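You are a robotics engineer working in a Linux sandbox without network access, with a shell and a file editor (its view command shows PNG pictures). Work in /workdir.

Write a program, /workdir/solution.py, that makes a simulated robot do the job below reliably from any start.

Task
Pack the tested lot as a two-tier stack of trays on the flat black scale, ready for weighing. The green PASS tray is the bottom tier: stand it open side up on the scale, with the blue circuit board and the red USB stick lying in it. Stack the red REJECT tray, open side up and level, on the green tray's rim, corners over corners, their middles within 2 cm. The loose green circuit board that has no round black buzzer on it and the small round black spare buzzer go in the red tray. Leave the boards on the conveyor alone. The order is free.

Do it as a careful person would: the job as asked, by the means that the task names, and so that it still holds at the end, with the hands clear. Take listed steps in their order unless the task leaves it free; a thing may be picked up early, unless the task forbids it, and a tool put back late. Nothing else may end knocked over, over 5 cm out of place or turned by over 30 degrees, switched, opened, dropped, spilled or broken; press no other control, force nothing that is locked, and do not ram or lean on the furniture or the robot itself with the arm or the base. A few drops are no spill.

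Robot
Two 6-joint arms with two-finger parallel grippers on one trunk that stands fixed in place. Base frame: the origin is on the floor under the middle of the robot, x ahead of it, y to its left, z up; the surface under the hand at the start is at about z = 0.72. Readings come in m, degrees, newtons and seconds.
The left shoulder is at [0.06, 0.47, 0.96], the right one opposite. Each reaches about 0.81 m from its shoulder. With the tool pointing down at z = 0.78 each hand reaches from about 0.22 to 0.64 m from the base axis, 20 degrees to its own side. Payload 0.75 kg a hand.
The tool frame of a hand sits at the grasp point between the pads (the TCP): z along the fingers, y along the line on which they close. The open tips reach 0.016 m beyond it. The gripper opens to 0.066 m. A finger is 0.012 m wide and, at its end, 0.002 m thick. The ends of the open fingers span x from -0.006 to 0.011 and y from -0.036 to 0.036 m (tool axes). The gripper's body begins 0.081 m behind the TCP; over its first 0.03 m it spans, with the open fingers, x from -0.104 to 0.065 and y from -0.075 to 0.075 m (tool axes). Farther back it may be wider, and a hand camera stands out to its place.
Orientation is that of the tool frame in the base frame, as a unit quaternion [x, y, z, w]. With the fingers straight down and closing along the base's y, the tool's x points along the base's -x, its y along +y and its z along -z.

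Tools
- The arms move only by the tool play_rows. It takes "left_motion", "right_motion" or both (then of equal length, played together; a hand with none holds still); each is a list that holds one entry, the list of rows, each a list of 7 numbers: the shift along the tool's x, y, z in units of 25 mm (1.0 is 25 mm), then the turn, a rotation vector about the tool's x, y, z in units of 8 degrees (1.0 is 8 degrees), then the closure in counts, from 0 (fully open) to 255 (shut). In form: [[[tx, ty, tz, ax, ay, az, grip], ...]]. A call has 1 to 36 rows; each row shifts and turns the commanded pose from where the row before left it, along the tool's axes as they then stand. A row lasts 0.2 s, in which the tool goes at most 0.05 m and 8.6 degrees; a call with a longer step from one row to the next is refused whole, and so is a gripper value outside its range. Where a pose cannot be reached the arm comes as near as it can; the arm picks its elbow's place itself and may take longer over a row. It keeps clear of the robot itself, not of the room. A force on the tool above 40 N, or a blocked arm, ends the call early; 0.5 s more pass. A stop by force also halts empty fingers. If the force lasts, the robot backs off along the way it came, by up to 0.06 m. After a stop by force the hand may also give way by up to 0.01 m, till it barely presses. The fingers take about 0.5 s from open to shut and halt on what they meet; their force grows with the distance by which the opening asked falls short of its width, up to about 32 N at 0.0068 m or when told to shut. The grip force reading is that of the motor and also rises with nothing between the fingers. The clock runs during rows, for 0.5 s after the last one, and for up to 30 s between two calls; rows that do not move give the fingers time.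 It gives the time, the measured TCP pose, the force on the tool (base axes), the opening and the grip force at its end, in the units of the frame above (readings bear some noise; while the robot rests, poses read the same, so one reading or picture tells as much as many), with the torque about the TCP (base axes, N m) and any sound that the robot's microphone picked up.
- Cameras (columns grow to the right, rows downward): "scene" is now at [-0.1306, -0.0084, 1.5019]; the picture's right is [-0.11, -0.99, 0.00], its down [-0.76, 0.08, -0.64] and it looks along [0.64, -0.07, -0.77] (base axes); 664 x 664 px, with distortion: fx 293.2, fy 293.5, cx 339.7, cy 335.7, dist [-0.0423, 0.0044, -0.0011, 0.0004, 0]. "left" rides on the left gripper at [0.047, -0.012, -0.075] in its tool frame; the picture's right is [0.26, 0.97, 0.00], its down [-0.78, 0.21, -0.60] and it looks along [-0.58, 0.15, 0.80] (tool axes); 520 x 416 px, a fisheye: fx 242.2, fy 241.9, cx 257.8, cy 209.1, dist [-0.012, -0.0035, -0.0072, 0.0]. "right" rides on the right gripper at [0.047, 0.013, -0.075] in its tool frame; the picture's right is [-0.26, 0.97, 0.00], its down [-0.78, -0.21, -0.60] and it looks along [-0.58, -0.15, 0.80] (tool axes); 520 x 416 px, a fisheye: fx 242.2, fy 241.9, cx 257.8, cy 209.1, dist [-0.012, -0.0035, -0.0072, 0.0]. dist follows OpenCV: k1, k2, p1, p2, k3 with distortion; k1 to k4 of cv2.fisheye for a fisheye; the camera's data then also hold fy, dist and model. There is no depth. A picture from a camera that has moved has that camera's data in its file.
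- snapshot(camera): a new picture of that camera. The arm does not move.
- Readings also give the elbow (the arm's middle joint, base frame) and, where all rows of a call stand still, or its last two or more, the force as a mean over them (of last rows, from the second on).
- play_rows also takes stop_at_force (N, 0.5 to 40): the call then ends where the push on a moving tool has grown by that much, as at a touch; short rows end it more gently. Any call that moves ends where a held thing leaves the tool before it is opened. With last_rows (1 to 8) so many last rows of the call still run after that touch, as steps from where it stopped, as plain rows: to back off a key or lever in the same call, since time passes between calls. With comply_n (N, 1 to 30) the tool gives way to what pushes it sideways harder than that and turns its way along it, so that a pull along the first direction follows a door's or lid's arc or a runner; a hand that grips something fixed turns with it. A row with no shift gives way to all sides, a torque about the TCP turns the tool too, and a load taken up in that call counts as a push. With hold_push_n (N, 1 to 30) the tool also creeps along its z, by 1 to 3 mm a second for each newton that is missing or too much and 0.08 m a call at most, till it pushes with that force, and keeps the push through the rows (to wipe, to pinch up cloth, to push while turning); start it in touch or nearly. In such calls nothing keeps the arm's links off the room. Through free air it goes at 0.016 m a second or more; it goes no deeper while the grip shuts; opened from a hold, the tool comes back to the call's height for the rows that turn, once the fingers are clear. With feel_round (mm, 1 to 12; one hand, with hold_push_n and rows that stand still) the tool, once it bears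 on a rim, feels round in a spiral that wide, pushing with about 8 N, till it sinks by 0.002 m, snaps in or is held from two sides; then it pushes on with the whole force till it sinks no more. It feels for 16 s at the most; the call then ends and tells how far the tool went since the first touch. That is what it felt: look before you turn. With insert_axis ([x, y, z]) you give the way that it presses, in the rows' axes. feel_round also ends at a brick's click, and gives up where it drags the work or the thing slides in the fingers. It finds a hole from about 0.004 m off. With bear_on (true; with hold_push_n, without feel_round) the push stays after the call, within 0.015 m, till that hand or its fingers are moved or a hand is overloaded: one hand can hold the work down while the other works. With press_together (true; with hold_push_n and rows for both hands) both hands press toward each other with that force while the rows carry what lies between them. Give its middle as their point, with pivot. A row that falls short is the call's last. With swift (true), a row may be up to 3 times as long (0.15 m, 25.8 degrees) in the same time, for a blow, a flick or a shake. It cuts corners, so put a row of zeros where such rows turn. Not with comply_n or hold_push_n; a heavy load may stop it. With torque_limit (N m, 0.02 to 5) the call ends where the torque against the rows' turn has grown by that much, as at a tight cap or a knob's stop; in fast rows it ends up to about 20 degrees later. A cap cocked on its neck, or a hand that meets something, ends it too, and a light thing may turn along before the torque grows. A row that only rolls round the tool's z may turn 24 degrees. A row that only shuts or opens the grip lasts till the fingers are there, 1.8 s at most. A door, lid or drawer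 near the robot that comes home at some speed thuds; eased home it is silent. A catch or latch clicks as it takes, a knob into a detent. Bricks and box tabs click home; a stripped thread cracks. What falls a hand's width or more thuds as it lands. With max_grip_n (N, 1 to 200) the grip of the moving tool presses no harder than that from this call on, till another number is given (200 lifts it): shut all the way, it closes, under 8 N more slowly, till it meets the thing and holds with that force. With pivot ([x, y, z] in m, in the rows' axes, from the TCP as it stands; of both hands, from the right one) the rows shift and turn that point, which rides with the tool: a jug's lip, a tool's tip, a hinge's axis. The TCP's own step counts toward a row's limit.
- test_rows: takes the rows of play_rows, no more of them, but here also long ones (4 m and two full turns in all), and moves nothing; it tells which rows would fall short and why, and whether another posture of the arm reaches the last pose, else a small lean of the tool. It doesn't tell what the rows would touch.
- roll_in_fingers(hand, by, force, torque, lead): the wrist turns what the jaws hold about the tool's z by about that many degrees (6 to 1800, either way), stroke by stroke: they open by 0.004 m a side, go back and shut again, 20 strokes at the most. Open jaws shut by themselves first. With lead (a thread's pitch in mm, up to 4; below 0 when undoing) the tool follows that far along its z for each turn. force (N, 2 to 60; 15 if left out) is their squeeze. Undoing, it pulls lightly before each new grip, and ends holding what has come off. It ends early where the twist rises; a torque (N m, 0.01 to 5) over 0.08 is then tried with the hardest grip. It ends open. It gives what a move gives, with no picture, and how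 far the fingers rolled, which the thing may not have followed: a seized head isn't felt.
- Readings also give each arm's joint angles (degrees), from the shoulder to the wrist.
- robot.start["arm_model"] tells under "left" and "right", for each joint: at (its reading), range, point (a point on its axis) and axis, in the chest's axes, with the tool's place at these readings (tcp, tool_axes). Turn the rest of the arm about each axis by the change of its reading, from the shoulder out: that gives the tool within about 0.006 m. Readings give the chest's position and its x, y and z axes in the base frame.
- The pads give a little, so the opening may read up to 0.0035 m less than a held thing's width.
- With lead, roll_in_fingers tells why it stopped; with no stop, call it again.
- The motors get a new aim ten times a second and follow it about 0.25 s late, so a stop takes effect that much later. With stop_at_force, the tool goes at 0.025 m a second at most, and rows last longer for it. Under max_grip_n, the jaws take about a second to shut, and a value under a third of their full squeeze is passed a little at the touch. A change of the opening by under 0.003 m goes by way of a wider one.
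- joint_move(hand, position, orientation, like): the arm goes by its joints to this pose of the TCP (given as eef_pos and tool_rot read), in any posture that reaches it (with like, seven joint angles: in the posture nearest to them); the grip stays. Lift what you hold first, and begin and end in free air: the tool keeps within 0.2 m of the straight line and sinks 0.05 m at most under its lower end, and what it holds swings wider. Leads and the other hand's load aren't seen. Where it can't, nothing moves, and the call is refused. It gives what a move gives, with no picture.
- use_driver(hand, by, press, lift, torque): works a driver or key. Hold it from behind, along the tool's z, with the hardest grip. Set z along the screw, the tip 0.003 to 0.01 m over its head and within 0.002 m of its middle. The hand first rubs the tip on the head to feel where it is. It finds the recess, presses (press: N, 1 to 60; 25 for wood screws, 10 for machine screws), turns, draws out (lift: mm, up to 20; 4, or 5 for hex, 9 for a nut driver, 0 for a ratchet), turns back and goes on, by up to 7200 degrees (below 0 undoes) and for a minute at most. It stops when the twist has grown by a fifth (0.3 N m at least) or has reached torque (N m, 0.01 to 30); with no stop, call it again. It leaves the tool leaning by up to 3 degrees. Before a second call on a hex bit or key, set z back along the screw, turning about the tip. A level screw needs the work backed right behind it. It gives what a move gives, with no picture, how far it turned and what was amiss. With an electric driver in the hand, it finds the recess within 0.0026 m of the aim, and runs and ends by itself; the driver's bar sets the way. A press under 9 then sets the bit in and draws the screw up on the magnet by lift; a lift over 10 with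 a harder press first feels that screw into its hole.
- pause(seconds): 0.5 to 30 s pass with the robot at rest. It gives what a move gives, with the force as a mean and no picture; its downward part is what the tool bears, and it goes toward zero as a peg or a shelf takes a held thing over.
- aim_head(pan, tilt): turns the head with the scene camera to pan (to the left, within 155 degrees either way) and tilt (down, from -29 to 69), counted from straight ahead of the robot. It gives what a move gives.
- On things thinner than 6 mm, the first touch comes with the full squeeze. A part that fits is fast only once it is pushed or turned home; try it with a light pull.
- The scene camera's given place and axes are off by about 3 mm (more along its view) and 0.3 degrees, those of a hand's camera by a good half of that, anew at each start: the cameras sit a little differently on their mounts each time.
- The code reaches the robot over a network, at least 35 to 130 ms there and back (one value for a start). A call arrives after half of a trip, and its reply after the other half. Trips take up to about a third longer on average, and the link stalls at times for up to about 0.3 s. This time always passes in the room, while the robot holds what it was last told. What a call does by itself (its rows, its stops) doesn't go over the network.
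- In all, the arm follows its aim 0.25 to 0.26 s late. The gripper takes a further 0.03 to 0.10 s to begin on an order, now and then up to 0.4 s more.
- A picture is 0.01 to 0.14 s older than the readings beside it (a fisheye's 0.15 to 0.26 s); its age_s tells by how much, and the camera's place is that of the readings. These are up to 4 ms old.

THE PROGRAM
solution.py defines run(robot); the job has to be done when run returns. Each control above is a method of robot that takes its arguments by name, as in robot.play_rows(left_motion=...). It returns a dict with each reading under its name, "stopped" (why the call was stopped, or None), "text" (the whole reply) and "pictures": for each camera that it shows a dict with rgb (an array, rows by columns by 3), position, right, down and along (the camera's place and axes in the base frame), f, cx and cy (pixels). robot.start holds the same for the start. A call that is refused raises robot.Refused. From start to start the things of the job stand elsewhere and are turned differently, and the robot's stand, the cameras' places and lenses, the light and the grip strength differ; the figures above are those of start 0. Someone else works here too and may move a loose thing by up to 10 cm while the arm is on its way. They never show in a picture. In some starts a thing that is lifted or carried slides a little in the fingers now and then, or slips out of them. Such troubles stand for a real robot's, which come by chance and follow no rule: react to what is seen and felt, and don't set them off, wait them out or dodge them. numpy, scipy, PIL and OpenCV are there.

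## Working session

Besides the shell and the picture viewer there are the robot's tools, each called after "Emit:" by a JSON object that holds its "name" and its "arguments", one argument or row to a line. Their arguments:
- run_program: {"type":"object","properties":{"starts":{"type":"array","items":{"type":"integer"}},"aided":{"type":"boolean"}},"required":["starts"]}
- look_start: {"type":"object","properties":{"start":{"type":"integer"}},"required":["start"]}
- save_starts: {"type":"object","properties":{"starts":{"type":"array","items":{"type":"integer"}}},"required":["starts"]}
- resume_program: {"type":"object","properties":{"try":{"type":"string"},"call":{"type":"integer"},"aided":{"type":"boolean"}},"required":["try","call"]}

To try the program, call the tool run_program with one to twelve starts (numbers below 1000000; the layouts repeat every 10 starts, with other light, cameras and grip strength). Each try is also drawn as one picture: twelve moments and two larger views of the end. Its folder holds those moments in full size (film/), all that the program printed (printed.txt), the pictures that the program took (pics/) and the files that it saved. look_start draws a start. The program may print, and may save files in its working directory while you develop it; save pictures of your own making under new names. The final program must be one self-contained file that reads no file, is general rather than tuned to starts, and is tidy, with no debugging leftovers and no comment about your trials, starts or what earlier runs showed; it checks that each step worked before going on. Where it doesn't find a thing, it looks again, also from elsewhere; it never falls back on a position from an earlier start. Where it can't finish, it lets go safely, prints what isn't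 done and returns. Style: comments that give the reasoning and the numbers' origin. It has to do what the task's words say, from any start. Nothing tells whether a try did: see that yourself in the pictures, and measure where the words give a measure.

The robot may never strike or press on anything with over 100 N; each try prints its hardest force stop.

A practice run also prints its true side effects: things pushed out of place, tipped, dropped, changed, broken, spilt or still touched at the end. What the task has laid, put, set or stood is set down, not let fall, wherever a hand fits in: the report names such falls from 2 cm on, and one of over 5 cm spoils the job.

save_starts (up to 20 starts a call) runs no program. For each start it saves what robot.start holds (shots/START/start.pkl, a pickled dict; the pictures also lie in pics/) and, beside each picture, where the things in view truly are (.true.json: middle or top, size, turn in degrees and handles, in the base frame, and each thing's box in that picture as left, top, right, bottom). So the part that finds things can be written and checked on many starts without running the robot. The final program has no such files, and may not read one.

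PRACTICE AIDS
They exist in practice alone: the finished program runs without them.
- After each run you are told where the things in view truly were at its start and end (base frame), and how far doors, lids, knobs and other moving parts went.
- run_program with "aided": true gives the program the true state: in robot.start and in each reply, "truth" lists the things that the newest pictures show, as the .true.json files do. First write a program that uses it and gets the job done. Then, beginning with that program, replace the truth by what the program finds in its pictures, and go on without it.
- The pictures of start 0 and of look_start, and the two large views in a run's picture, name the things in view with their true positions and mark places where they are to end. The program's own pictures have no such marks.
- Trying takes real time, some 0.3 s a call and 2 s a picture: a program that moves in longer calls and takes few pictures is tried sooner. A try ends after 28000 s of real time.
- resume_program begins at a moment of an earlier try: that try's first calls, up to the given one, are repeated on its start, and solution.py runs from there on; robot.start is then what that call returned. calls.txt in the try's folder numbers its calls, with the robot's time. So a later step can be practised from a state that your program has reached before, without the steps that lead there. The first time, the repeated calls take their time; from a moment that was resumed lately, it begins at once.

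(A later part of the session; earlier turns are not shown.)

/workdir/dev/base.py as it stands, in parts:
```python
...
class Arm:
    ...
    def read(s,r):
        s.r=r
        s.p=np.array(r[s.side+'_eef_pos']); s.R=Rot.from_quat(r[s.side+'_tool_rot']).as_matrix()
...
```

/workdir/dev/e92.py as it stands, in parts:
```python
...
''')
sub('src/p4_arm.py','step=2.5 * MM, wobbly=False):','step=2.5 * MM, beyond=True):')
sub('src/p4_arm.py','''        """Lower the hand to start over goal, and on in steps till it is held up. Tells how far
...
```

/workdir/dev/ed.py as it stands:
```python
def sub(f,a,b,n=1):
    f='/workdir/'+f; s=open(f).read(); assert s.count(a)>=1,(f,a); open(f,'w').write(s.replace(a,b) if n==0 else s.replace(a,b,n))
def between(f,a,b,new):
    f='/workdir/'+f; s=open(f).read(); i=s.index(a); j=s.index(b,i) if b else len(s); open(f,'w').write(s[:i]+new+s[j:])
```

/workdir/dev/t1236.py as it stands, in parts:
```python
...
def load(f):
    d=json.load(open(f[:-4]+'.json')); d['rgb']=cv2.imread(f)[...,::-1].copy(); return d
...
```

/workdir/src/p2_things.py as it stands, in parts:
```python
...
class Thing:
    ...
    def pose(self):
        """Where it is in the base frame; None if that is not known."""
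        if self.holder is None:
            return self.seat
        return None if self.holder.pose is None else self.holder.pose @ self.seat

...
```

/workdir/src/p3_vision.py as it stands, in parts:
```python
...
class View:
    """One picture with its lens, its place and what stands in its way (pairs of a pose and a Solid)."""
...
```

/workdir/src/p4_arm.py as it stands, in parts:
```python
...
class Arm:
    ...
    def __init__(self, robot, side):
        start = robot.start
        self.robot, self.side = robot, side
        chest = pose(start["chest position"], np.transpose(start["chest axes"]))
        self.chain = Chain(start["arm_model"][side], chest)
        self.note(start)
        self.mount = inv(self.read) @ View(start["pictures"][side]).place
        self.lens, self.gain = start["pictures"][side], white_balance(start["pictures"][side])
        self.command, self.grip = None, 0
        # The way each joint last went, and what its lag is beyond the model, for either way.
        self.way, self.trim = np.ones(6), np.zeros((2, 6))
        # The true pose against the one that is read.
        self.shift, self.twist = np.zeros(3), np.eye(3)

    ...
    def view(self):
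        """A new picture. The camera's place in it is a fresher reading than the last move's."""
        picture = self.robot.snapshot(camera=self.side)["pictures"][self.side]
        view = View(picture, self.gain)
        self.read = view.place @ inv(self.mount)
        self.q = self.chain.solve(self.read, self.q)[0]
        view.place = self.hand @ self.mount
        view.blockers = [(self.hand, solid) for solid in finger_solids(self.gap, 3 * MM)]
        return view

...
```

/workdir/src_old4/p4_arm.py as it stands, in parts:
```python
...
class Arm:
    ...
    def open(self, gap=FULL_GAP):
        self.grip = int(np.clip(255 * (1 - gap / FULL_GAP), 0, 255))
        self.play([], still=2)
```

```bash
cd /workdir && python3 - <<'E'
import pickle,numpy as np
from scipy.spatial.transform import Rotation
for n in (169,179,164,160):
    s=pickle.load(open(f'/workdir/shots/{n}/start.pkl','rb'))
    for side in ('left','right'):
        R=Rotation.from_quat(s[side+'_tool_rot']).as_matrix(); p=s['pictures'][side]
        print(n,side,s[side+'_eef_pos'],p['position'],(R.T@(np.array(p['position'])-s[side+'_eef_pos'])*1000).round(2), (R.T@np.array(p['along'])).round(4))
R=Rotation.from_quat([0.704, -0.703, -0.07, -0.069]).as_matrix()
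print(R.T@np.array([ 0.152,0.7229,-0.674 ]))
E
sed -n 1,75p src/p3_vision.py
```

```text
169 left [0.3778, 0.1793, 0.9291] [0.3311 0.1657 1.0042] [ 47.3  -12.85 -74.86] [-0.5771  0.1521  0.8023]
169 right [0.337, -0.1082, 1.0078] [ 0.289 -0.094  1.084] [ 48.43  13.69 -76.02] [-0.5758 -0.1538  0.803 ]
179 left [0.4489, 0.277, 0.9626] [0.4025 0.2636 1.038 ] [ 47.3  -12.95 -74.92] [-0.5778  0.154   0.8016]
179 right [0.4024, -0.1122, 0.9487] [ 0.3553 -0.0975  1.0253] [ 47.84  14.18 -76.24] [-0.5776 -0.1544  0.8015]
164 left [0.3707, 0.194, 1.0147] [0.3244 0.1814 1.0897] [ 46.72 -12.24 -74.8 ] [-0.5752  0.1523  0.8037]
164 right [0.3313, -0.1255, 1.0048] [ 0.2856 -0.1132  1.0812] [ 45.98  11.48 -76.36] [-0.5764 -0.1553  0.8022]
160 left [0.3948, 0.137, 0.9619] [0.3481 0.1239 1.0374] [ 47.43 -12.59 -75.13] [-0.5759  0.1539  0.8028]
160 right [0.3191, -0.152, 1.0293] [ 0.2733 -0.138   1.1055] [ 46.41  13.39 -75.94] [-0.5747 -0.1526  0.8041]
[-0.57684744 -0.15397295  0.80218687]


# ---------------------------------------------------------------- pictures

# Tints (see View.map) from which on a colour may be, and surely is, what the pixel shows. The
# upper one is about half of what the palest thing of that colour has; grey has 0, give or take
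# its grain. Dark is counted from the surroundings, since the light is uneven.
SURELY = {"red": (12, 40), "green": (6, 22), "blue": (8, 30), "dark": (-15, 65)}
COARSE_TURNS = np.arange(0, 180, 15) * DEG
FINE_TURNS = np.array([0, -5, 5, -10, 10, -15, 15]) * DEG
# How far a fit may stray from its guess in x, y, z and about these axes. The scene camera is right
# to 0.3 degrees (given), so there a thing stays level at its height; a hand's camera is off by
# 2 to 6 degrees (given), and a dropped thing may lean any way.
SCENE_SIGMA = np.array([10 * MM, 10 * MM, 0.1 * MM, 0.1 * DEG, 0.1 * DEG, 5 * DEG])
HAND_SIGMA = np.array([10 * MM, 10 * MM, 6 * MM, 3 * DEG, 3 * DEG, 5 * DEG])
LOOSE_SIGMA = np.array([10 * MM, 10 * MM, 12 * MM, 10 * DEG, 10 * DEG, 8 * DEG])


def finger_solids(gap, margin):
    """The fingers in the tool frame, each a wedge on a block; corners in mm, as their camera shows them."""
    wedge = [(-7, 0, 18), (8, 0, 18), (-7, 3, 18), (8, 3, 18), (21, 5, -39), (21, 23, -39),
             (-28, 7, -58), (-28, 28, -58)]
    block = box((-22, 6, -85), (27, 30, -40))
    return [Solid((np.array(part) * MM + (0, gap / 2, 0)) * (1, side, 1), margin)
            for part in (wedge, block) for side in (-1, 1)]


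def white_balance(picture):
    """Gains that make the grey of the bench read 160, so that tints mean the same in every camera and light."""
    pixels = picture["rgb"].reshape(-1, 3).astype(float)
    level = pixels.mean(1)
    grey = (level > 70) & (level < 235) & (np.ptp(pixels, axis=1) < 0.2 * level)
    return 160 / np.median(pixels[grey], axis=0) if grey.sum() > 1000 else np.ones(3)


class View:
    """One picture with its lens, its place and what stands in its way (pairs of a pose and a Solid)."""

    def __init__(self, picture, gain=None, place=None):
        self.lens = picture
        axes = np.column_stack([picture[k] for k in ("right", "down", "along")])
        self.place = pose(picture["position"], orthonormal(axes)) if place is None else place
        self.blockers = []
        self.rgb = picture["rgb"].astype(np.float32)
        if gain is not None:
            self.rgb *= np.float32(gain)
        self.maps = {}

    def within(self, T):
        """The same view, with places counted in the frame T."""
        view, back = copy.copy(self), inv(T)
        view.place, view.blockers = back @ self.place, [(back @ place, solid) for place, solid in self.blockers]
        return view

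    def project(self, points):
        """Pixels of points, by OpenCV's two lens models. Their polynomials fold back far outside
        the picture, so the angle from the axis is capped just beyond the picture's corners."""
        x, y, z = np.moveaxis(apply(inv(self.place), points), -1, 0)
        lens, k = self.lens, self.lens["dist"]
        r = np.hypot(x, y) + 1e-12
        angle = np.arctan2(r, z)
        if lens["model"] == "fisheye":
            a2 = np.minimum(angle, 1.3) ** 2
            s = angle * (1 + a2 * (k[0] + a2 * (k[1] + a2 * (k[2] + a2 * k[3])))) / r
            u, v = x * s, y * s
        else:
            s = np.tan(np.minimum(angle, 1.1)) / r
            a, b = x * s, y * s
            r2 = a * a + b * b
            s = 1 + r2 * (k[0] + r2 * (k[1] + r2 * k[4]))
            u = a * s + 2 * k[2] * a * b + k[3] * (r2 + 2 * a * a)
            v = b * s + k[2] * (r2 + 2 * b * b) + 2 * k[3] * a * b
        return np.stack([lens["f"] * u + lens["cx"], lens["fy"] * v + lens["cy"]], -1)

    def shows(self, points):
```

```bash
cd /workdir && cat > solution.py <<'E'
import numpy as np, pickle
from scipy.spatial.transform import Rotation
np.set_printoptions(precision=2,suppress=True,linewidth=200)
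def run(robot):
    s=robot.start; D={k:[(s[k+'_eef_pos'],s[k+'_tool_rot'],{a:s['pictures'][k][a] for a in ('position','right','down','along')})] for k in ('left','right')}
    for k,y in (('left',.25),('right',-.25)):
        for yaw,lean in ((90,0),(-90,0),(0,25),(60,-20)):
            R=Rotation.from_euler('z',yaw,degrees=True)*Rotation.from_euler('y',-lean,degrees=True)*Rotation.from_quat([0,1,0,0])
            try: robot.joint_move(hand=k,position=[0.38,y,0.95],orientation=R.as_quat().tolist())
            except robot.Refused as e: continue
            robot.pause(seconds=3); r=robot.pause(seconds=0.5)
            p=robot.snapshot(camera=k)['pictures'][k]
            D[k].append((r[k+'_eef_pos'],r[k+'_tool_rot'],{a:p[a] for a in ('position','right','down','along')}))
        A=np.vstack([np.hstack([Rotation.from_quat(q).as_matrix(),np.eye(3)]) for _,q,_ in D[k]])
        b=np.hstack([np.subtract(p['position'],x) for x,_,p in D[k]])*1000
        x=np.linalg.lstsq(A,b,rcond=None)[0]
        C=[Rotation.from_quat(q).inv()*Rotation.from_matrix(np.column_stack([p[a] for a in ('right','down','along')])) for _,q,p in D[k]]
        print(k,len(C),'m',x[:3],'e',x[3:],'res %.2f'%np.abs(A@x-b).max(),'rot',np.array([(c*C[0].inv()).as_rotvec() for c in C[1:]]).ravel()*57.3)
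E
python3 - <<'E'
import pickle,numpy as np,glob,cv2
ims=[]
for n in (0,1,10,11,160,164,169,179):
    s=pickle.load(open(f'/workdir/shots/{n}/start.pkl','rb')); p=s['pictures']['right']
    print(n,p['f'],p['cx'],p['cy'],s['right_finger_gap'])
    im=p['rgb'][190:416,60:460].copy()
    for x in range(0,400,50): im[:,x]=(255,255,0)
    for y in range(0,226,50): im[y]=(255,255,0)
    ims.append(im)
cv2.imwrite('/workdir/v/a.png',np.vstack([np.hstack(ims[i:i+4]) for i in (0,4)])[:,:,::-1])
E
```

```text
0 242.2 257.8 209.1 0.0658
1 242.2 257.8 209.1 0.0661
10 242.2 257.8 209.1 0.0661
11 242.2 257.8 209.1 0.0661
160 242.2 257.8 209.1 0.0656
164 242.2 257.8 209.1 0.0659
169 242.2 257.8 209.1 0.066
179 242.2 257.8 209.1 0.0662
```

Emit:
{"name": "run_program", "arguments": {
  "starts": [169,164,11]
}}

```text
start 169: the program ran to its end; ended at 57 s after 32 calls; force stops 0; side effects: none; picture: runs/044_start169/film.png
truly, at the start (base frame, m): pass tray middle [0.347, 0.221, 0.737], turned -107.0 degrees; kitchen scale pan top [0.395, 0.0, 0.738], turned -90.0 degrees; circuit board middle [0.597, 0.196, 0.727], turned -129.0 degrees; pass tray top [0.347, 0.221, 0.723], turned -107.0 degrees; usb stick middle [0.568, -0.347, 0.724], turned 168.0 degrees; reject tray middle [0.36, -0.296, 0.737], turned -90.0 degrees; circuit board without a buzzer middle [0.477, 0.331, 0.726], turned 7.0 degrees; reject tray top [0.36, -0.296, 0.723], turned -90.0 degrees; spare buzzer middle [0.401, -0.111, 0.725], turned 0.0 degrees; kitchen scale middle [0.377, 0.0, 0.729], turned -90.0 degrees; kitchen scale tare button middle [0.291, -0.055, 0.739], slid to -0.0 (shut 0.0, open 0.002); black stop button middle [0.6, 0.33, 0.779], slid to -0.0 (shut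 0.0, open 0.005); number five board carrier middle [0.597, 0.05, 0.733], turned 0.0 degrees; green start button middle [0.6, 0.39, 0.779], slid to -0.0 (shut 0.0, open 0.005); red emergency stop middle [0.695, 0.335, 0.799], slid to 0.0 (shut 0.0, open 0.008); station selector middle [0.6, 0.455, 0.784], turned to 60.0 degrees (shut 0.0, open 120.0)
truly, at the end (base frame, m): pass tray middle [0.347, 0.221, 0.737], turned -107.0 degrees; kitchen scale pan top [0.395, 0.0, 0.738], turned -90.0 degrees; circuit board middle [0.597, 0.196, 0.727], turned -129.0 degrees; pass tray top [0.347, 0.221, 0.723], turned -107.0 degrees; reject tray middle [0.36, -0.296, 0.737], turned -90.0 degrees; circuit board without a buzzer middle [0.477, 0.331, 0.726], turned 7.0 degrees; reject tray top [0.36, -0.296, 0.723], turned -90.0 degrees; spare buzzer middle [0.401, -0.111, 0.725], turned 0.0 degrees; black stop button middle [0.6, 0.33, 0.779], slid to -0.0 (shut 0.0, open 0.005); kitchen scale tare button middle [0.291, -0.055, 0.739], slid to -0.0 (shut 0.0, open 0.002); green start button middle [0.6, 0.39, 0.779], slid to -0.0 (shut 0.0, open 0.005); kitchen scale middle [0.377, 0.0, 0.729], turned -90.0 degrees; station selector middle [0.6, 0.455, 0.784], turned to 60.0 degrees (shut 0.0, open 120.0); number five board carrier middle [0.597, 0.05, 0.733], turned 0.0 degrees; speed dial middle [0.6, 0.525, 0.784], turned to 60.0 degrees (shut 0.0, open 120.0); right switch lead middle [0.774, -0.233, 0.853]
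truly, parts that move: kitchen scale tare button slides from 0 (shut) to 2 (open) mm: -0 at the start, -0 to -0 on the way, -0 at the end; black stop button slides from 0 (shut) to 5 (open) mm: -0 at the start, -0 to -0 on the way, -0 at the end; green start button slides from 0 (shut) to 5 (open) mm: -0 at the start, -0 to -0 on the way, -0 at the end; red emergency stop slides from 0 (shut) to 8 (open) mm: 0 at the start, 0 to 0 on the way, 0 at the end; station selector turns from 0 (shut) to 120 (open) degrees: 60 at the start, 60 to 60 on the way, 60 at the end; speed dial turns from 0 (shut) to 120 (open) degrees: 60 at the start, 60 to 60 on the way, 60 at the end
left 5 m [ 47.23 -12.59 -74.89] e [-0.11 -0.2   0.08] res 0.25 rot [ 0.02  0.02 -0.03 -0.11  0.05  0.03 -0.11 -0.08  0.01 -0.   -0.04 -0.03]
right 5 m [ 47.18  12.63 -75.33] e [-1.37  1.02  0.84] res 0.19 rot [ 0.05 -0.08 -0.19  0.   -0.1   0.02 -0.04 -0.07 -0.06 -0.06 -0.15 -0.04]

start 164: the program ran to its end; ended at 57 s after 32 calls; force stops 0; side effects: none; picture: runs/044_start164/film.png
truly, at the start (base frame, m): pass tray middle [0.38, 0.154, 0.737], turned -90.0 degrees; kitchen scale pan top [0.428, -0.046, 0.738], turned -90.0 degrees; circuit board middle [0.495, 0.171, 0.727], turned 0.0 degrees; pass tray top [0.38, 0.154, 0.723], turned -90.0 degrees; usb stick middle [0.571, -0.342, 0.724], turned 155.0 degrees; reject tray middle [0.36, -0.314, 0.737], turned -90.0 degrees; circuit board without a buzzer middle [0.414, 0.321, 0.726], turned 144.0 degrees; reject tray top [0.36, -0.314, 0.723], turned -90.0 degrees; spare buzzer middle [0.55, -0.109, 0.725], turned -87.0 degrees; kitchen scale tare button middle [0.324, -0.101, 0.739], slid to -0.0 (shut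 0.0, open 0.002); kitchen scale middle [0.41, -0.046, 0.729], turned -90.0 degrees; black stop button middle [0.6, 0.33, 0.779], slid to -0.0 (shut 0.0, open 0.005); green start button middle [0.6, 0.39, 0.779], slid to -0.0 (shut 0.0, open 0.005); red emergency stop middle [0.695, 0.335, 0.799], slid to 0.0 (shut 0.0, open 0.008); station selector middle [0.6, 0.455, 0.784], turned to 60.0 degrees (shut 0.0, open 120.0); number five board carrier middle [0.63, 0.004, 0.733], turned 0.0 degrees
truly, at the end (base frame, m): pass tray middle [0.38, 0.154, 0.737], turned -90.0 degrees; kitchen scale pan top [0.428, -0.046, 0.738], turned -90.0 degrees; circuit board middle [0.495, 0.171, 0.727], turned 0.0 degrees; pass tray top [0.38, 0.154, 0.723], turned -90.0 degrees; usb stick middle [0.571, -0.342, 0.724], turned 155.0 degrees; reject tray middle [0.36, -0.314, 0.737], turned -90.0 degrees; circuit board without a buzzer middle [0.414, 0.321, 0.726], turned 144.0 degrees; reject tray top [0.36, -0.314, 0.723], turned -90.0 degrees; spare buzzer middle [0.55, -0.109, 0.725], turned -87.0 degrees; kitchen scale tare button middle [0.324, -0.101, 0.739], slid to -0.0 (shut 0.0, open 0.002); black stop button middle [0.6, 0.33, 0.779], slid to -0.0 (shut 0.0, open 0.005); kitchen scale middle [0.41, -0.046, 0.729], turned -90.0 degrees; green start button middle [0.6, 0.39, 0.779], slid to -0.0 (shut 0.0, open 0.005); station selector middle [0.6, 0.455, 0.784], turned to 60.0 degrees (shut 0.0, open 120.0); speed dial middle [0.6, 0.525, 0.784], turned to 60.0 degrees (shut 0.0, open 120.0); left switch lead middle [0.774, 0.267, 0.853]
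truly, parts that move: kitchen scale tare button slides from 0 (shut) to 2 (open) mm: -0 at the start, -0 to -0 on the way, -0 at the end; black stop button slides from 0 (shut) to 5 (open) mm: -0 at the start, -0 to -0 on the way, -0 at the end; green start button slides from 0 (shut) to 5 (open) mm: -0 at the start, -0 to -0 on the way, -0 at the end; red emergency stop slides from 0 (shut) to 8 (open) mm: 0 at the start, 0 to 0 on the way, 0 at the end; station selector turns from 0 (shut) to 120 (open) degrees: 60 at the start, 60 to 60 on the way, 60 at the end; speed dial turns from 0 (shut) to 120 (open) degrees: 60 at the start, 60 to 60 on the way, 60 at the end
left 5 m [ 47.09 -12.5  -75.75] e [ 0.18  0.24 -0.9 ] res 0.18 rot [-0.12  0.04  0.07 -0.05 -0.14  0.06 -0.04 -0.11 -0.02 -0.02 -0.08  0.11]
right 5 m [ 47.1   12.61 -75.34] e [ 1.16 -1.31  0.93] res 0.21 rot [-0.08  0.09 -0.01 -0.12 -0.03 -0.06 -0.06  0.01 -0.06 -0.18  0.04 -0.06]

start 11: the program ran to its end; ended at 58 s after 32 calls; force stops 0; side effects: none; picture: runs/044_start11/film.png
truly, at the start (base frame, m): pass tray middle [0.354, 0.275, 0.737], turned -91.0 degrees; kitchen scale pan top [0.428, 0.056, 0.738], turned -90.0 degrees; circuit board middle [0.486, 0.192, 0.727], turned 86.0 degrees; pass tray top [0.354, 0.275, 0.723], turned -91.0 degrees; usb stick middle [0.46, -0.325, 0.724], turned -70.0 degrees; reject tray middle [0.35, -0.175, 0.737], turned -90.0 degrees; circuit board without a buzzer middle [0.341, 0.479, 0.726], turned 156.0 degrees; reject tray top [0.35, -0.175, 0.723], turned -90.0 degrees; spare buzzer middle [0.465, -0.251, 0.725], turned -47.0 degrees; kitchen scale tare button middle [0.324, 0.001, 0.739], slid to -0.0 (shut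 0.0, open 0.002); kitchen scale middle [0.41, 0.056, 0.729], turned -90.0 degrees; black stop button middle [0.6, 0.33, 0.779], slid to -0.0 (shut 0.0, open 0.005); green start button middle [0.6, 0.39, 0.779], slid to -0.0 (shut 0.0, open 0.005); station selector middle [0.6, 0.455, 0.784], turned to 60.0 degrees (shut 0.0, open 120.0); red emergency stop middle [0.695, 0.335, 0.799], slid to 0.0 (shut 0.0, open 0.008); speed dial middle [0.6, 0.525, 0.784], turned to 60.0 degrees (shut 0.0, open 120.0)
truly, at the end (base frame, m): pass tray middle [0.354, 0.275, 0.737], turned -91.0 degrees; kitchen scale pan top [0.428, 0.056, 0.738], turned -90.0 degrees; circuit board middle [0.486, 0.192, 0.727], turned 86.0 degrees; pass tray top [0.354, 0.275, 0.723], turned -91.0 degrees; usb stick middle [0.46, -0.325, 0.724], turned -70.0 degrees; reject tray middle [0.35, -0.175, 0.737], turned -90.0 degrees; circuit board without a buzzer middle [0.341, 0.479, 0.726], turned 156.0 degrees; reject tray top [0.35, -0.175, 0.723], turned -90.0 degrees; spare buzzer middle [0.465, -0.251, 0.725], turned -47.0 degrees; black stop button middle [0.6, 0.33, 0.779], slid to -0.0 (shut 0.0, open 0.005); kitchen scale middle [0.41, 0.056, 0.729], turned -90.0 degrees; green start button middle [0.6, 0.39, 0.779], slid to -0.0 (shut 0.0, open 0.005); kitchen scale tare button middle [0.324, 0.001, 0.739], slid to -0.0 (shut 0.0, open 0.002); station selector middle [0.6, 0.455, 0.784], turned to 60.0 degrees (shut 0.0, open 120.0); number five board carrier middle [0.63, 0.106, 0.733], turned 0.0 degrees; speed dial middle [0.6, 0.525, 0.784], turned to 60.0 degrees (shut 0.0, open 120.0)
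truly, parts that move: kitchen scale tare button slides from 0 (shut) to 2 (open) mm: -0 at the start, -0 to -0 on the way, -0 at the end; black stop button slides from 0 (shut) to 5 (open) mm: -0 at the start, -0 to -0 on the way, -0 at the end; green start button slides from 0 (shut) to 5 (open) mm: -0 at the start, -0 to -0 on the way, -0 at the end; station selector turns from 0 (shut) to 120 (open) degrees: 60 at the start, 60 to 60 on the way, 60 at the end; red emergency stop slides from 0 (shut) to 8 (open) mm: 0 at the start, 0 to 0 on the way, 0 at the end; speed dial turns from 0 (shut) to 120 (open) degrees: 60 at the start, 60 to 60 on the way, 60 at the end
left 5 m [ 47.06 -12.56 -75.12] e [-0.35  0.31 -0.  ] res 0.14 rot [-0.02 -0.04  0.02 -0.18 -0.14  0.05 -0.04 -0.08 -0.01  0.02 -0.13  0.01]
right 5 m [ 47.35  12.52 -75.36] e [1.66 0.17 0.84] res 0.29 rot [ 0.06  0.06 -0.06 -0.02 -0.04 -0.    0.03 -0.   -0.03  0.1  -0.02 -0.04]
```

View /workdir/v/a.png

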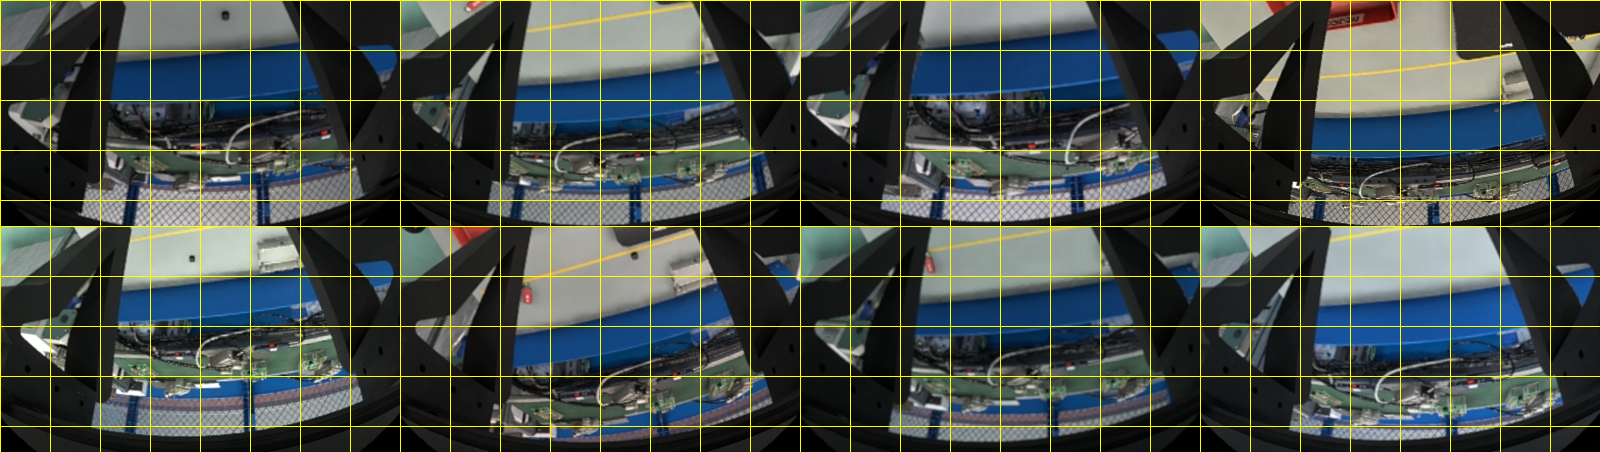

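```bash
cd /workdir && python3 - <<'E'
import pickle,numpy as np,glob
from scipy.spatial.transform import Rotation
for side,sg in (('left',-1),('right',1)):
    E=[]
    for f in sorted(glob.glob('/workdir/shots/*/start.pkl')):
        s=pickle.load(open(f,'rb'))
        R=Rotation.from_quat(s[side+'_tool_rot']).as_matrix(); p=s['pictures'][side]
        E.append((np.array(p['position'])-s[side+'_eef_pos'])*1000-R@np.array([47,12.5*sg,-75]))
    E=np.array(E); n=np.linalg.norm(E,axis=1); print(side,len(E),E.mean(0).round(2),E.std(0).round(2),n.min().round(2),n.max().round(2))
E
cp -r src src_old10 && cd dev && python3 - <<'E'
from ed import sub
sub('src/p4_arm.py','''        self.mount = inv(self.read) @ View(start["pictures"][side]).place
''','''        # The camera's place on the gripper is given. Its pictures report that with an offset of up to
        # 2 mm, which stays the same in the base frame however the hand turns (measured).
        camera, rides = View(start["pictures"][side]).place, (47, 12.5 if side == "right" else -12.5, -75)
        self.mount = pose(np.array(rides) * MM, self.read[:3, :3].T @ camera[:3, :3])
        self.bias = (camera - self.read @ self.mount)[:3, 3]
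''')
sub('src/p4_arm.py','''        self.read = view.place @ inv(self.mount)
''','''        self.read = pose(-self.bias) @ view.place @ inv(self.mount)
''')
E
cd .. && ./mk.sh dev && grep -n "self.bias" solution.py; cat mk.sh
```

```text
left 24 [-0.11 -0.13  0.05] [0.26 0.28 0.15] 0.13 0.72
right 24 [-0.33  0.08  1.04] [1.03 1.09 0.14] 1.39 2.49
783:        self.bias = (camera - self.read @ self.mount)[:3, 3]
833:        self.read = pose(-self.bias) @ view.place @ inv(self.mount)
#!/bin/sh
cd /workdir
case "$1" in dev) cat src/p*.py dev/h.py > solution.py;; drop) cat src/p*.py dev/h.py dev/drop.py > solution.py;; *) cat src/p*.py > solution.py;; esac; python3 -m py_compile solution.py
```

Emit:
{"name": "run_program", "arguments": {
  "starts": [160,164,169,179,11,10],
  "aided": true
}}

```text
start 160: the program ran to its end; ended at 437 s after 233 calls; force stops 0; side effects: none; picture: runs/045_start160/film.png
truly, at the start (base frame, m): pass tray middle [0.38, 0.102, 0.737], turned -90.0 degrees; kitchen scale pan top [0.428, -0.098, 0.738], turned -90.0 degrees; circuit board middle [0.546, 0.141, 0.727], turned -89.0 degrees; pass tray top [0.38, 0.102, 0.723], turned -90.0 degrees; usb stick middle [0.474, -0.226, 0.724], turned 5.0 degrees; reject tray middle [0.378, -0.402, 0.737], turned -90.0 degrees; circuit board without a buzzer middle [0.337, 0.368, 0.726], turned -82.0 degrees; reject tray top [0.378, -0.402, 0.723], turned -90.0 degrees; kitchen scale tare button middle [0.324, -0.153, 0.739], slid to -0.0 (shut 0.0, open 0.002); kitchen scale middle [0.41, -0.098, 0.729], turned -90.0 degrees; black stop button middle [0.6, 0.33, 0.779], slid to -0.0 (shut 0.0, open 0.005); green start button middle [0.6, 0.39, 0.779],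 slid to -0.0 (shut 0.0, open 0.005); number five board carrier middle [0.63, -0.048, 0.733], turned 0.0 degrees; red emergency stop middle [0.695, 0.335, 0.799], slid to 0.0 (shut 0.0, open 0.008); left second amplifier lead middle [0.791, 0.133, 0.846]; left switch lead middle [0.774, 0.267, 0.853]
truly, at the end (base frame, m): pass tray middle [0.416, -0.094, 0.755], turned -88.0 degrees; kitchen scale pan top [0.428, -0.098, 0.738], turned -90.0 degrees; pass tray top [0.416, -0.094, 0.741], turned -88.0 degrees; reject tray middle [0.416, -0.094, 0.79], turned 92.0 degrees; circuit board without a buzzer middle [0.414, -0.07, 0.783], turned 2.0 degrees; reject tray top [0.416, -0.094, 0.776], turned 92.0 degrees; spare buzzer middle [0.434, -0.134, 0.782], turned -40.0 degrees; kitchen scale tare button middle [0.324, -0.153, 0.739], slid to -0.0 (shut 0.0, open 0.002); station selector middle [0.6, 0.455, 0.784], turned to 60.0 degrees (shut 0.0, open 120.0); green start button middle [0.6, 0.39, 0.779], slid to -0.0 (shut 0.0, open 0.005); speed dial middle [0.6, 0.525, 0.784], turned to 60.0 degrees (shut 0.0, open 120.0); black stop button middle [0.6, 0.33, 0.779], slid to -0.0 (shut 0.0, open 0.005); kitchen scale middle [0.41, -0.098, 0.729], turned -90.0 degrees; direction switch middle [0.6, 0.595, 0.784], turned to 90.0 degrees (shut 0.0, open 90.0); red emergency stop middle [0.695, 0.335, 0.799], slid to 0.0 (shut 0.0, open 0.008)
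truly, parts that move: kitchen scale tare button slides from 0 (shut) to 2 (open) mm: -0 at the start, -0 to -0 on the way, -0 at the end; black stop button slides from 0 (shut) to 5 (open) mm: -0 at the start, -0 to -0 on the way, -0 at the end; green start button slides from 0 (shut) to 5 (open) mm: -0 at the start, -0 to -0 on the way, -0 at the end; red emergency stop slides from 0 (shut) to 8 (open) mm: 0 at the start, 0 to 0 on the way, 0 at the end; station selector turns from 0 (shut) to 120 (open) degrees: 60 at the start, 60 to 60 on the way, 60 at the end; speed dial turns from 0 (shut) to 120 (open) degrees: 60 at the start, 60 to 60 on the way, 60 at the end; direction switch turns from 0 (shut) to 90 (open) degrees: 90 at the start, 90 to 90 on the way, 90 at the end; main switch turns from 0 (shut) to 90 (open) degrees: 90 at the start, 90 to 90 on the way, 90 at the end

start 164: the program ran to its end; ended at 405 s after 210 calls; force stops 0; side effects: none; picture: runs/045_start164/film.png
truly, at the start (base frame, m): pass tray middle [0.38, 0.154, 0.737], turned -90.0 degrees; kitchen scale pan top [0.428, -0.046, 0.738], turned -90.0 degrees; circuit board middle [0.495, 0.171, 0.727], turned 0.0 degrees; pass tray top [0.38, 0.154, 0.723], turned -90.0 degrees; usb stick middle [0.571, -0.342, 0.724], turned 155.0 degrees; reject tray middle [0.36, -0.314, 0.737], turned -90.0 degrees; circuit board without a buzzer middle [0.414, 0.321, 0.726], turned 144.0 degrees; reject tray top [0.36, -0.314, 0.723], turned -90.0 degrees; spare buzzer middle [0.55, -0.109, 0.725], turned -87.0 degrees; kitchen scale tare button middle [0.324, -0.101, 0.739], slid to -0.0 (shut 0.0, open 0.002); kitchen scale middle [0.41, -0.046, 0.729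], turned -90.0 degrees; black stop button middle [0.6, 0.33, 0.779], slid to -0.0 (shut 0.0, open 0.005); green start button middle [0.6, 0.39, 0.779], slid to -0.0 (shut 0.0, open 0.005); red emergency stop middle [0.695, 0.335, 0.799], slid to 0.0 (shut 0.0, open 0.008); station selector middle [0.6, 0.455, 0.784], turned to 60.0 degrees (shut 0.0, open 120.0); number five board carrier middle [0.63, 0.004, 0.733], turned 0.0 degrees
truly, at the end (base frame, m): pass tray middle [0.422, -0.049, 0.755], turned -90.0 degrees; kitchen scale pan top [0.428, -0.046, 0.738], turned -90.0 degrees; pass tray top [0.422, -0.049, 0.741], turned -90.0 degrees; reject tray middle [0.424, -0.049, 0.79], turned -90.0 degrees; circuit board without a buzzer middle [0.424, -0.029, 0.783], turned 180.0 degrees; reject tray top [0.424, -0.049, 0.776], turned -90.0 degrees; spare buzzer middle [0.439, -0.091, 0.782], turned -143.0 degrees; station selector middle [0.6, 0.455, 0.784], turned to 60.0 degrees (shut 0.0, open 120.0); kitchen scale tare button middle [0.324, -0.101, 0.739], slid to -0.0 (shut 0.0, open 0.002); green start button middle [0.6, 0.39, 0.779], slid to -0.0 (shut 0.0, open 0.005); speed dial middle [0.6, 0.525, 0.784], turned to 60.0 degrees (shut 0.0, open 120.0); black stop button middle [0.6, 0.33, 0.779], slid to -0.0 (shut 0.0, open 0.005); direction switch middle [0.6, 0.595, 0.784], turned to 90.0 degrees (shut 0.0, open 90.0); kitchen scale middle [0.41, -0.046, 0.729], turned -90.0 degrees; red emergency stop middle [0.695, 0.335, 0.799], slid to 0.0 (shut 0.0, open 0.008)
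truly, parts that move: kitchen scale tare button slides from 0 (shut) to 2 (open) mm: -0 at the start, -0 to -0 on the way, -0 at the end; black stop button slides from 0 (shut) to 5 (open) mm: -0 at the start, -0 to -0 on the way, -0 at the end; green start button slides from 0 (shut) to 5 (open) mm: -0 at the start, -0 to -0 on the way, -0 at the end; red emergency stop slides from 0 (shut) to 8 (open) mm: 0 at the start, 0 to 0 on the way, 0 at the end; station selector turns from 0 (shut) to 120 (open) degrees: 60 at the start, 60 to 60 on the way, 60 at the end; speed dial turns from 0 (shut) to 120 (open) degrees: 60 at the start, 60 to 60 on the way, 60 at the end; direction switch turns from 0 (shut) to 90 (open) degrees: 90 at the start, 90 to 90 on the way, 90 at the end; right near clamp jaw slides from 0 (shut) to 60 (open) mm: 0.3 at the start, 0.3 to 0.3 on the way, 0.3 at the end

start 169: the program ran to its end; ended at 447 s after 212 calls; force stops 0; side effects: none; picture: runs/045_start169/film.png
truly, at the start (base frame, m): pass tray middle [0.347, 0.221, 0.737], turned -107.0 degrees; kitchen scale pan top [0.395, 0.0, 0.738], turned -90.0 degrees; circuit board middle [0.597, 0.196, 0.727], turned -129.0 degrees; pass tray top [0.347, 0.221, 0.723], turned -107.0 degrees; usb stick middle [0.568, -0.347, 0.724], turned 168.0 degrees; reject tray middle [0.36, -0.296, 0.737], turned -90.0 degrees; circuit board without a buzzer middle [0.477, 0.331, 0.726], turned 7.0 degrees; reject tray top [0.36, -0.296, 0.723], turned -90.0 degrees; spare buzzer middle [0.401, -0.111, 0.725], turned 0.0 degrees; kitchen scale middle [0.377, 0.0, 0.729], turned -90.0 degrees; kitchen scale tare button middle [0.291, -0.055, 0.739], slid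 to -0.0 (shut 0.0, open 0.002); black stop button middle [0.6, 0.33, 0.779], slid to -0.0 (shut 0.0, open 0.005); number five board carrier middle [0.597, 0.05, 0.733], turned 0.0 degrees; green start button middle [0.6, 0.39, 0.779], slid to -0.0 (shut 0.0, open 0.005); red emergency stop middle [0.695, 0.335, 0.799], slid to 0.0 (shut 0.0, open 0.008); station selector middle [0.6, 0.455, 0.784], turned to 60.0 degrees (shut 0.0, open 120.0)
truly, at the end (base frame, m): pass tray middle [0.389, -0.002, 0.755], turned -90.0 degrees; kitchen scale pan top [0.395, 0.0, 0.738], turned -90.0 degrees; pass tray top [0.389, -0.002, 0.741], turned -90.0 degrees; reject tray middle [0.39, 0.0, 0.79], turned -90.0 degrees; circuit board without a buzzer middle [0.392, 0.025, 0.783], turned 2.0 degrees; reject tray top [0.39, 0.0, 0.776], turned -90.0 degrees; spare buzzer middle [0.404, -0.036, 0.782], turned -8.0 degrees; station selector middle [0.6, 0.455, 0.784], turned to 60.0 degrees (shut 0.0, open 120.0); green start button middle [0.6, 0.39, 0.779], slid to -0.0 (shut 0.0, open 0.005); speed dial middle [0.6, 0.525, 0.784], turned to 60.0 degrees (shut 0.0, open 120.0); black stop button middle [0.6, 0.33, 0.779], slid to -0.0 (shut 0.0, open 0.005); direction switch middle [0.6, 0.595, 0.784], turned to 90.0 degrees (shut 0.0, open 90.0); kitchen scale tare button middle [0.291, -0.055, 0.739], slid to -0.0 (shut 0.0, open 0.002)
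truly, parts that move: kitchen scale tare button slides from 0 (shut) to 2 (open) mm: -0 at the start, -0 to -0 on the way, -0 at the end; black stop button slides from 0 (shut) to 5 (open) mm: -0 at the start, -0 to -0 on the way, -0 at the end; green start button slides from 0 (shut) to 5 (open) mm: -0 at the start, -0 to -0 on the way, -0 at the end; red emergency stop slides from 0 (shut) to 8 (open) mm: 0 at the start, 0 to 0 on the way, 0 at the end; station selector turns from 0 (shut) to 120 (open) degrees: 60 at the start, 60 to 60 on the way, 60 at the end; speed dial turns from 0 (shut) to 120 (open) degrees: 60 at the start, 60 to 60 on the way, 60 at the end; direction switch turns from 0 (shut) to 90 (open) degrees: 90 at the start, 90 to 90 on the way, 90 at the end; main switch turns from 0 (shut) to 90 (open) degrees: 90 at the start, 90 to 90 on the way, 90 at the end
Trying again, as a move was stopped in row 6 (left hand): the held thing left the tool; the commanded pose is now the measured one.

start 179: the program ran to its end; ended at 579 s after 271 calls; force stops 0; side effects: none; picture: runs/045_start179/film.png
truly, at the start (base frame, m): pass tray middle [0.347, 0.221, 0.737], turned -107.0 degrees; kitchen scale pan top [0.395, 0.0, 0.738], turned -90.0 degrees; circuit board middle [0.597, 0.196, 0.727], turned -130.0 degrees; pass tray top [0.347, 0.221, 0.723], turned -107.0 degrees; usb stick middle [0.568, -0.347, 0.724], turned 168.0 degrees; reject tray middle [0.36, -0.296, 0.737], turned -90.0 degrees; circuit board without a buzzer middle [0.477, 0.331, 0.726], turned 7.0 degrees; reject tray top [0.36, -0.296, 0.723], turned -90.0 degrees; spare buzzer middle [0.401, -0.111, 0.725], turned 0.0 degrees; black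 stop button middle [0.6, 0.33, 0.779], slid to -0.0 (shut 0.0, open 0.005); kitchen scale tare button middle [0.291, -0.055, 0.739], slid to -0.0 (shut 0.0, open 0.002); kitchen scale middle [0.377, 0.0, 0.729], turned -90.0 degrees; green start button middle [0.6, 0.39, 0.779], slid to -0.0 (shut 0.0, open 0.005); station selector middle [0.6, 0.455, 0.784], turned to 60.0 degrees (shut 0.0, open 120.0); red emergency stop middle [0.695, 0.335, 0.799], slid to 0.0 (shut 0.0, open 0.008); number five board carrier middle [0.597, 0.05, 0.733], turned 0.0 degrees
truly, at the end (base frame, m): pass tray middle [0.387, -0.009, 0.755], turned -90.0 degrees; kitchen scale pan top [0.395, 0.0, 0.738], turned -90.0 degrees; pass tray top [0.387, -0.009, 0.741], turned -90.0 degrees; reject tray middle [0.387, -0.008, 0.79], turned 91.0 degrees; circuit board without a buzzer middle [0.39, 0.014, 0.783], turned 0.0 degrees; reject tray top [0.387, -0.008, 0.776], turned 91.0 degrees; spare buzzer middle [0.404, -0.043, 0.782], turned -6.0 degrees; station selector middle [0.6, 0.455, 0.784], turned to 60.0 degrees (shut 0.0, open 120.0); green start button middle [0.6, 0.39, 0.779], slid to -0.0 (shut 0.0, open 0.005); speed dial middle [0.6, 0.525, 0.784], turned to 60.0 degrees (shut 0.0, open 120.0); black stop button middle [0.6, 0.33, 0.779], slid to -0.0 (shut 0.0, open 0.005); direction switch middle [0.6, 0.595, 0.784], turned to 90.0 degrees (shut 0.0, open 90.0); kitchen scale tare button middle [0.291, -0.055, 0.739], slid to -0.0 (shut 0.0, open 0.002)
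truly, parts that move: black stop button slides from 0 (shut) to 5 (open) mm: -0 at the start, -0 to -0 on the way, -0 at the end; kitchen scale tare button slides from 0 (shut) to 2 (open) mm: -0 at the start, -0 to -0 on the way, -0 at the end; green start button slides from 0 (shut) to 5 (open) mm: -0 at the start, -0 to -0 on the way, -0 at the end; station selector turns from 0 (shut) to 120 (open) degrees: 60 at the start, 60 to 60 on the way, 60 at the end; red emergency stop slides from 0 (shut) to 8 (open) mm: 0 at the start, 0 to 0 on the way, 0 at the end; speed dial turns from 0 (shut) to 120 (open) degrees: 60 at the start, 60 to 60 on the way, 60 at the end; direction switch turns from 0 (shut) to 90 (open) degrees: 90 at the start, 90 to 90 on the way, 90 at the end; main switch turns from 0 (shut) to 90 (open) degrees: 90 at the start, 90 to 90 on the way, 90 at the end
Trying again, as a move was stopped in row 13 (left hand): the held thing left the tool; the commanded pose is now the measured one.
Trying again, as a move was stopped in row 13 (right hand): the held thing left the tool; the commanded pose is now the measured one.

start 11: the program ran to its end; ended at 461 s after 213 calls; force stops 0; side effects: none; picture: runs/045_start11/film.png
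truly, at the start (base frame, m): pass tray middle [0.354, 0.275, 0.737], turned -91.0 degrees; kitchen scale pan top [0.428, 0.056, 0.738], turned -90.0 degrees; circuit board middle [0.486, 0.192, 0.727], turned 86.0 degrees; pass tray top [0.354, 0.275, 0.723], turned -91.0 degrees; usb stick middle [0.46, -0.325, 0.724], turned -70.0 degrees; reject tray middle [0.35, -0.175, 0.737], turned -90.0 degrees; circuit board without a buzzer middle [0.341, 0.479, 0.726], turned 156.0 degrees; reject tray top [0.35, -0.175, 0.723], turned -90.0 degrees; spare buzzer middle [0.465, -0.251, 0.725], turned -47.0 degrees; kitchen scale tare button middle [0.324, 0.001, 0.739], slid to -0.0 (shut 0.0, open 0.002); kitchen scale middle [0.41, 0.056, 0.729], turned -90.0 degrees; black stop button middle [0.6, 0.33, 0.779], slid to -0.0 (shut 0.0, open 0.005); green start button middle [0.6, 0.39, 0.779], slid to -0.0 (shut 0.0, open 0.005); station selector middle [0.6, 0.455, 0.784], turned to 60.0 degrees (shut 0.0, open 120.0); red emergency stop middle [0.695, 0.335, 0.799], slid to 0.0 (shut 0.0, open 0.008); speed dial middle [0.6, 0.525, 0.784], turned to 60.0 degrees (shut 0.0, open 120.0)
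truly, at the end (base frame, m): pass tray middle [0.425, 0.056, 0.755], turned -90.0 degrees; kitchen scale pan top [0.428, 0.056, 0.738], turned -90.0 degrees; pass tray top [0.425, 0.056, 0.741], turned -90.0 degrees; reject tray middle [0.424, 0.056, 0.79], turned -90.0 degrees; circuit board without a buzzer middle [0.424, 0.073, 0.783], turned 180.0 degrees; reject tray top [0.424, 0.056, 0.776], turned -90.0 degrees; spare buzzer middle [0.414, 0.015, 0.782], turned -17.0 degrees; station selector middle [0.6, 0.455, 0.784], turned to 60.0 degrees (shut 0.0, open 120.0); green start button middle [0.6, 0.39, 0.779], slid to -0.0 (shut 0.0, open 0.005); speed dial middle [0.6, 0.525, 0.784], turned to 60.0 degrees (shut 0.0, open 120.0); black stop button middle [0.6, 0.33, 0.779], slid to -0.0 (shut 0.0, open 0.005); direction switch middle [0.6, 0.595, 0.784], turned to 90.0 degrees (shut 0.0, open 90.0)
truly, parts that move: kitchen scale tare button slides from 0 (shut) to 2 (open) mm: -0 at the start, -0 to -0 on the way, -0 at the end; black stop button slides from 0 (shut) to 5 (open) mm: -0 at the start, -0 to -0 on the way, -0 at the end; green start button slides from 0 (shut) to 5 (open) mm: -0 at the start, -0 to -0 on the way, -0 at the end; station selector turns from 0 (shut) to 120 (open) degrees: 60 at the start, 60 to 60 on the way, 60 at the end; red emergency stop slides from 0 (shut) to 8 (open) mm: 0 at the start, 0 to 0 on the way, 0 at the end; speed dial turns from 0 (shut) to 120 (open) degrees: 60 at the start, 60 to 60 on the way, 60 at the end; direction switch turns from 0 (shut) to 90 (open) degrees: 90 at the start, 90 to 90 on the way, 90 at the end; main switch turns from 0 (shut) to 90 (open) degrees: 90 at the start, 90 to 90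 on the way, 90 at the end

start 10: the program ran to its end; ended at 478 s after 245 calls; force stops 0; side effects: none; picture: runs/045_start10/film.png
truly, at the start (base frame, m): pass tray middle [0.38, 0.102, 0.737], turned -90.0 degrees; kitchen scale pan top [0.428, -0.098, 0.738], turned -90.0 degrees; circuit board middle [0.546, 0.141, 0.727], turned -89.0 degrees; pass tray top [0.38, 0.102, 0.723], turned -90.0 degrees; usb stick middle [0.474, -0.226, 0.724], turned 5.0 degrees; reject tray middle [0.378, -0.402, 0.737], turned -90.0 degrees; circuit board without a buzzer middle [0.337, 0.368, 0.726], turned -82.0 degrees; reject tray top [0.378, -0.402, 0.723], turned -90.0 degrees; spare buzzer middle [0.612, -0.239, 0.725], turned -11.0 degrees; kitchen scale tare button middle [0.324, -0.153, 0.739], slid to -0.0 (shut 0.0, open 0.002); kitchen scale middle [0.41, -0.098, 0.729], turned -90.0 degrees; right switch lead middle [0.774, -0.233, 0.853]; right fibre loop middle [0.79, -0.29, 0.829]; right cylinder cable middle [0.782, -0.191, 0.851]; right second amplifier lead middle [0.792, -0.384, 0.822]; number five board carrier middle [0.63, -0.048, 0.733], turned 0.0 degrees
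truly, at the end (base frame, m): pass tray middle [0.421, -0.097, 0.755], turned -88.0 degrees; kitchen scale pan top [0.428, -0.098, 0.738], turned -90.0 degrees; pass tray top [0.421, -0.097, 0.741], turned -88.0 degrees; reject tray middle [0.421, -0.096, 0.79], turned 92.0 degrees; circuit board without a buzzer middle [0.425, -0.083, 0.783], turned 2.0 degrees; reject tray top [0.421, -0.096, 0.776], turned 92.0 degrees; spare buzzer middle [0.435, -0.137, 0.782], turned -33.0 degrees; kitchen scale tare button middle [0.324, -0.153, 0.739], slid to -0.0 (shut 0.0, open 0.002); station selector middle [0.6, 0.455, 0.784], turned to 60.0 degrees (shut 0.0, open 120.0); green start button middle [0.6, 0.39, 0.779], slid to -0.0 (shut 0.0, open 0.005); speed dial middle [0.6, 0.525, 0.784], turned to 60.0 degrees (shut 0.0, open 120.0); black stop button middle [0.6, 0.33, 0.779], slid to -0.0 (shut 0.0, open 0.005); kitchen scale middle [0.41, -0.098, 0.729], turned -90.0 degrees; direction switch middle [0.6, 0.595, 0.784], turned to 90.0 degrees (shut 0.0, open 90.0)
truly, parts that move: kitchen scale tare button slides from 0 (shut) to 2 (open) mm: -0 at the start, -0 to -0 on the way, -0 at the end; station selector turns from 0 (shut) to 120 (open) degrees: 60 at the start, 60 to 60 on the way, 60 at the end; green start button slides from 0 (shut) to 5 (open) mm: -0 at the start, -0 to -0 on the way, -0 at the end; speed dial turns from 0 (shut) to 120 (open) degrees: 60 at the start, 60 to 60 on the way, 60 at the end; black stop button slides from 0 (shut) to 5 (open) mm: -0 at the start, -0 to -0 on the way, -0 at the end; direction switch turns from 0 (shut) to 90 (open) degrees: 90 at the start, 90 to 90 on the way, 90 at the end; main switch turns from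 0 (shut) to 90 (open) degrees: 90 at the start, 90 to 90 on the way, 90 at the end; red emergency stop slides from 0 (shut) to 8 (open) mm: 0 at the start, 0 to 0 on the way, 0 at the end
```

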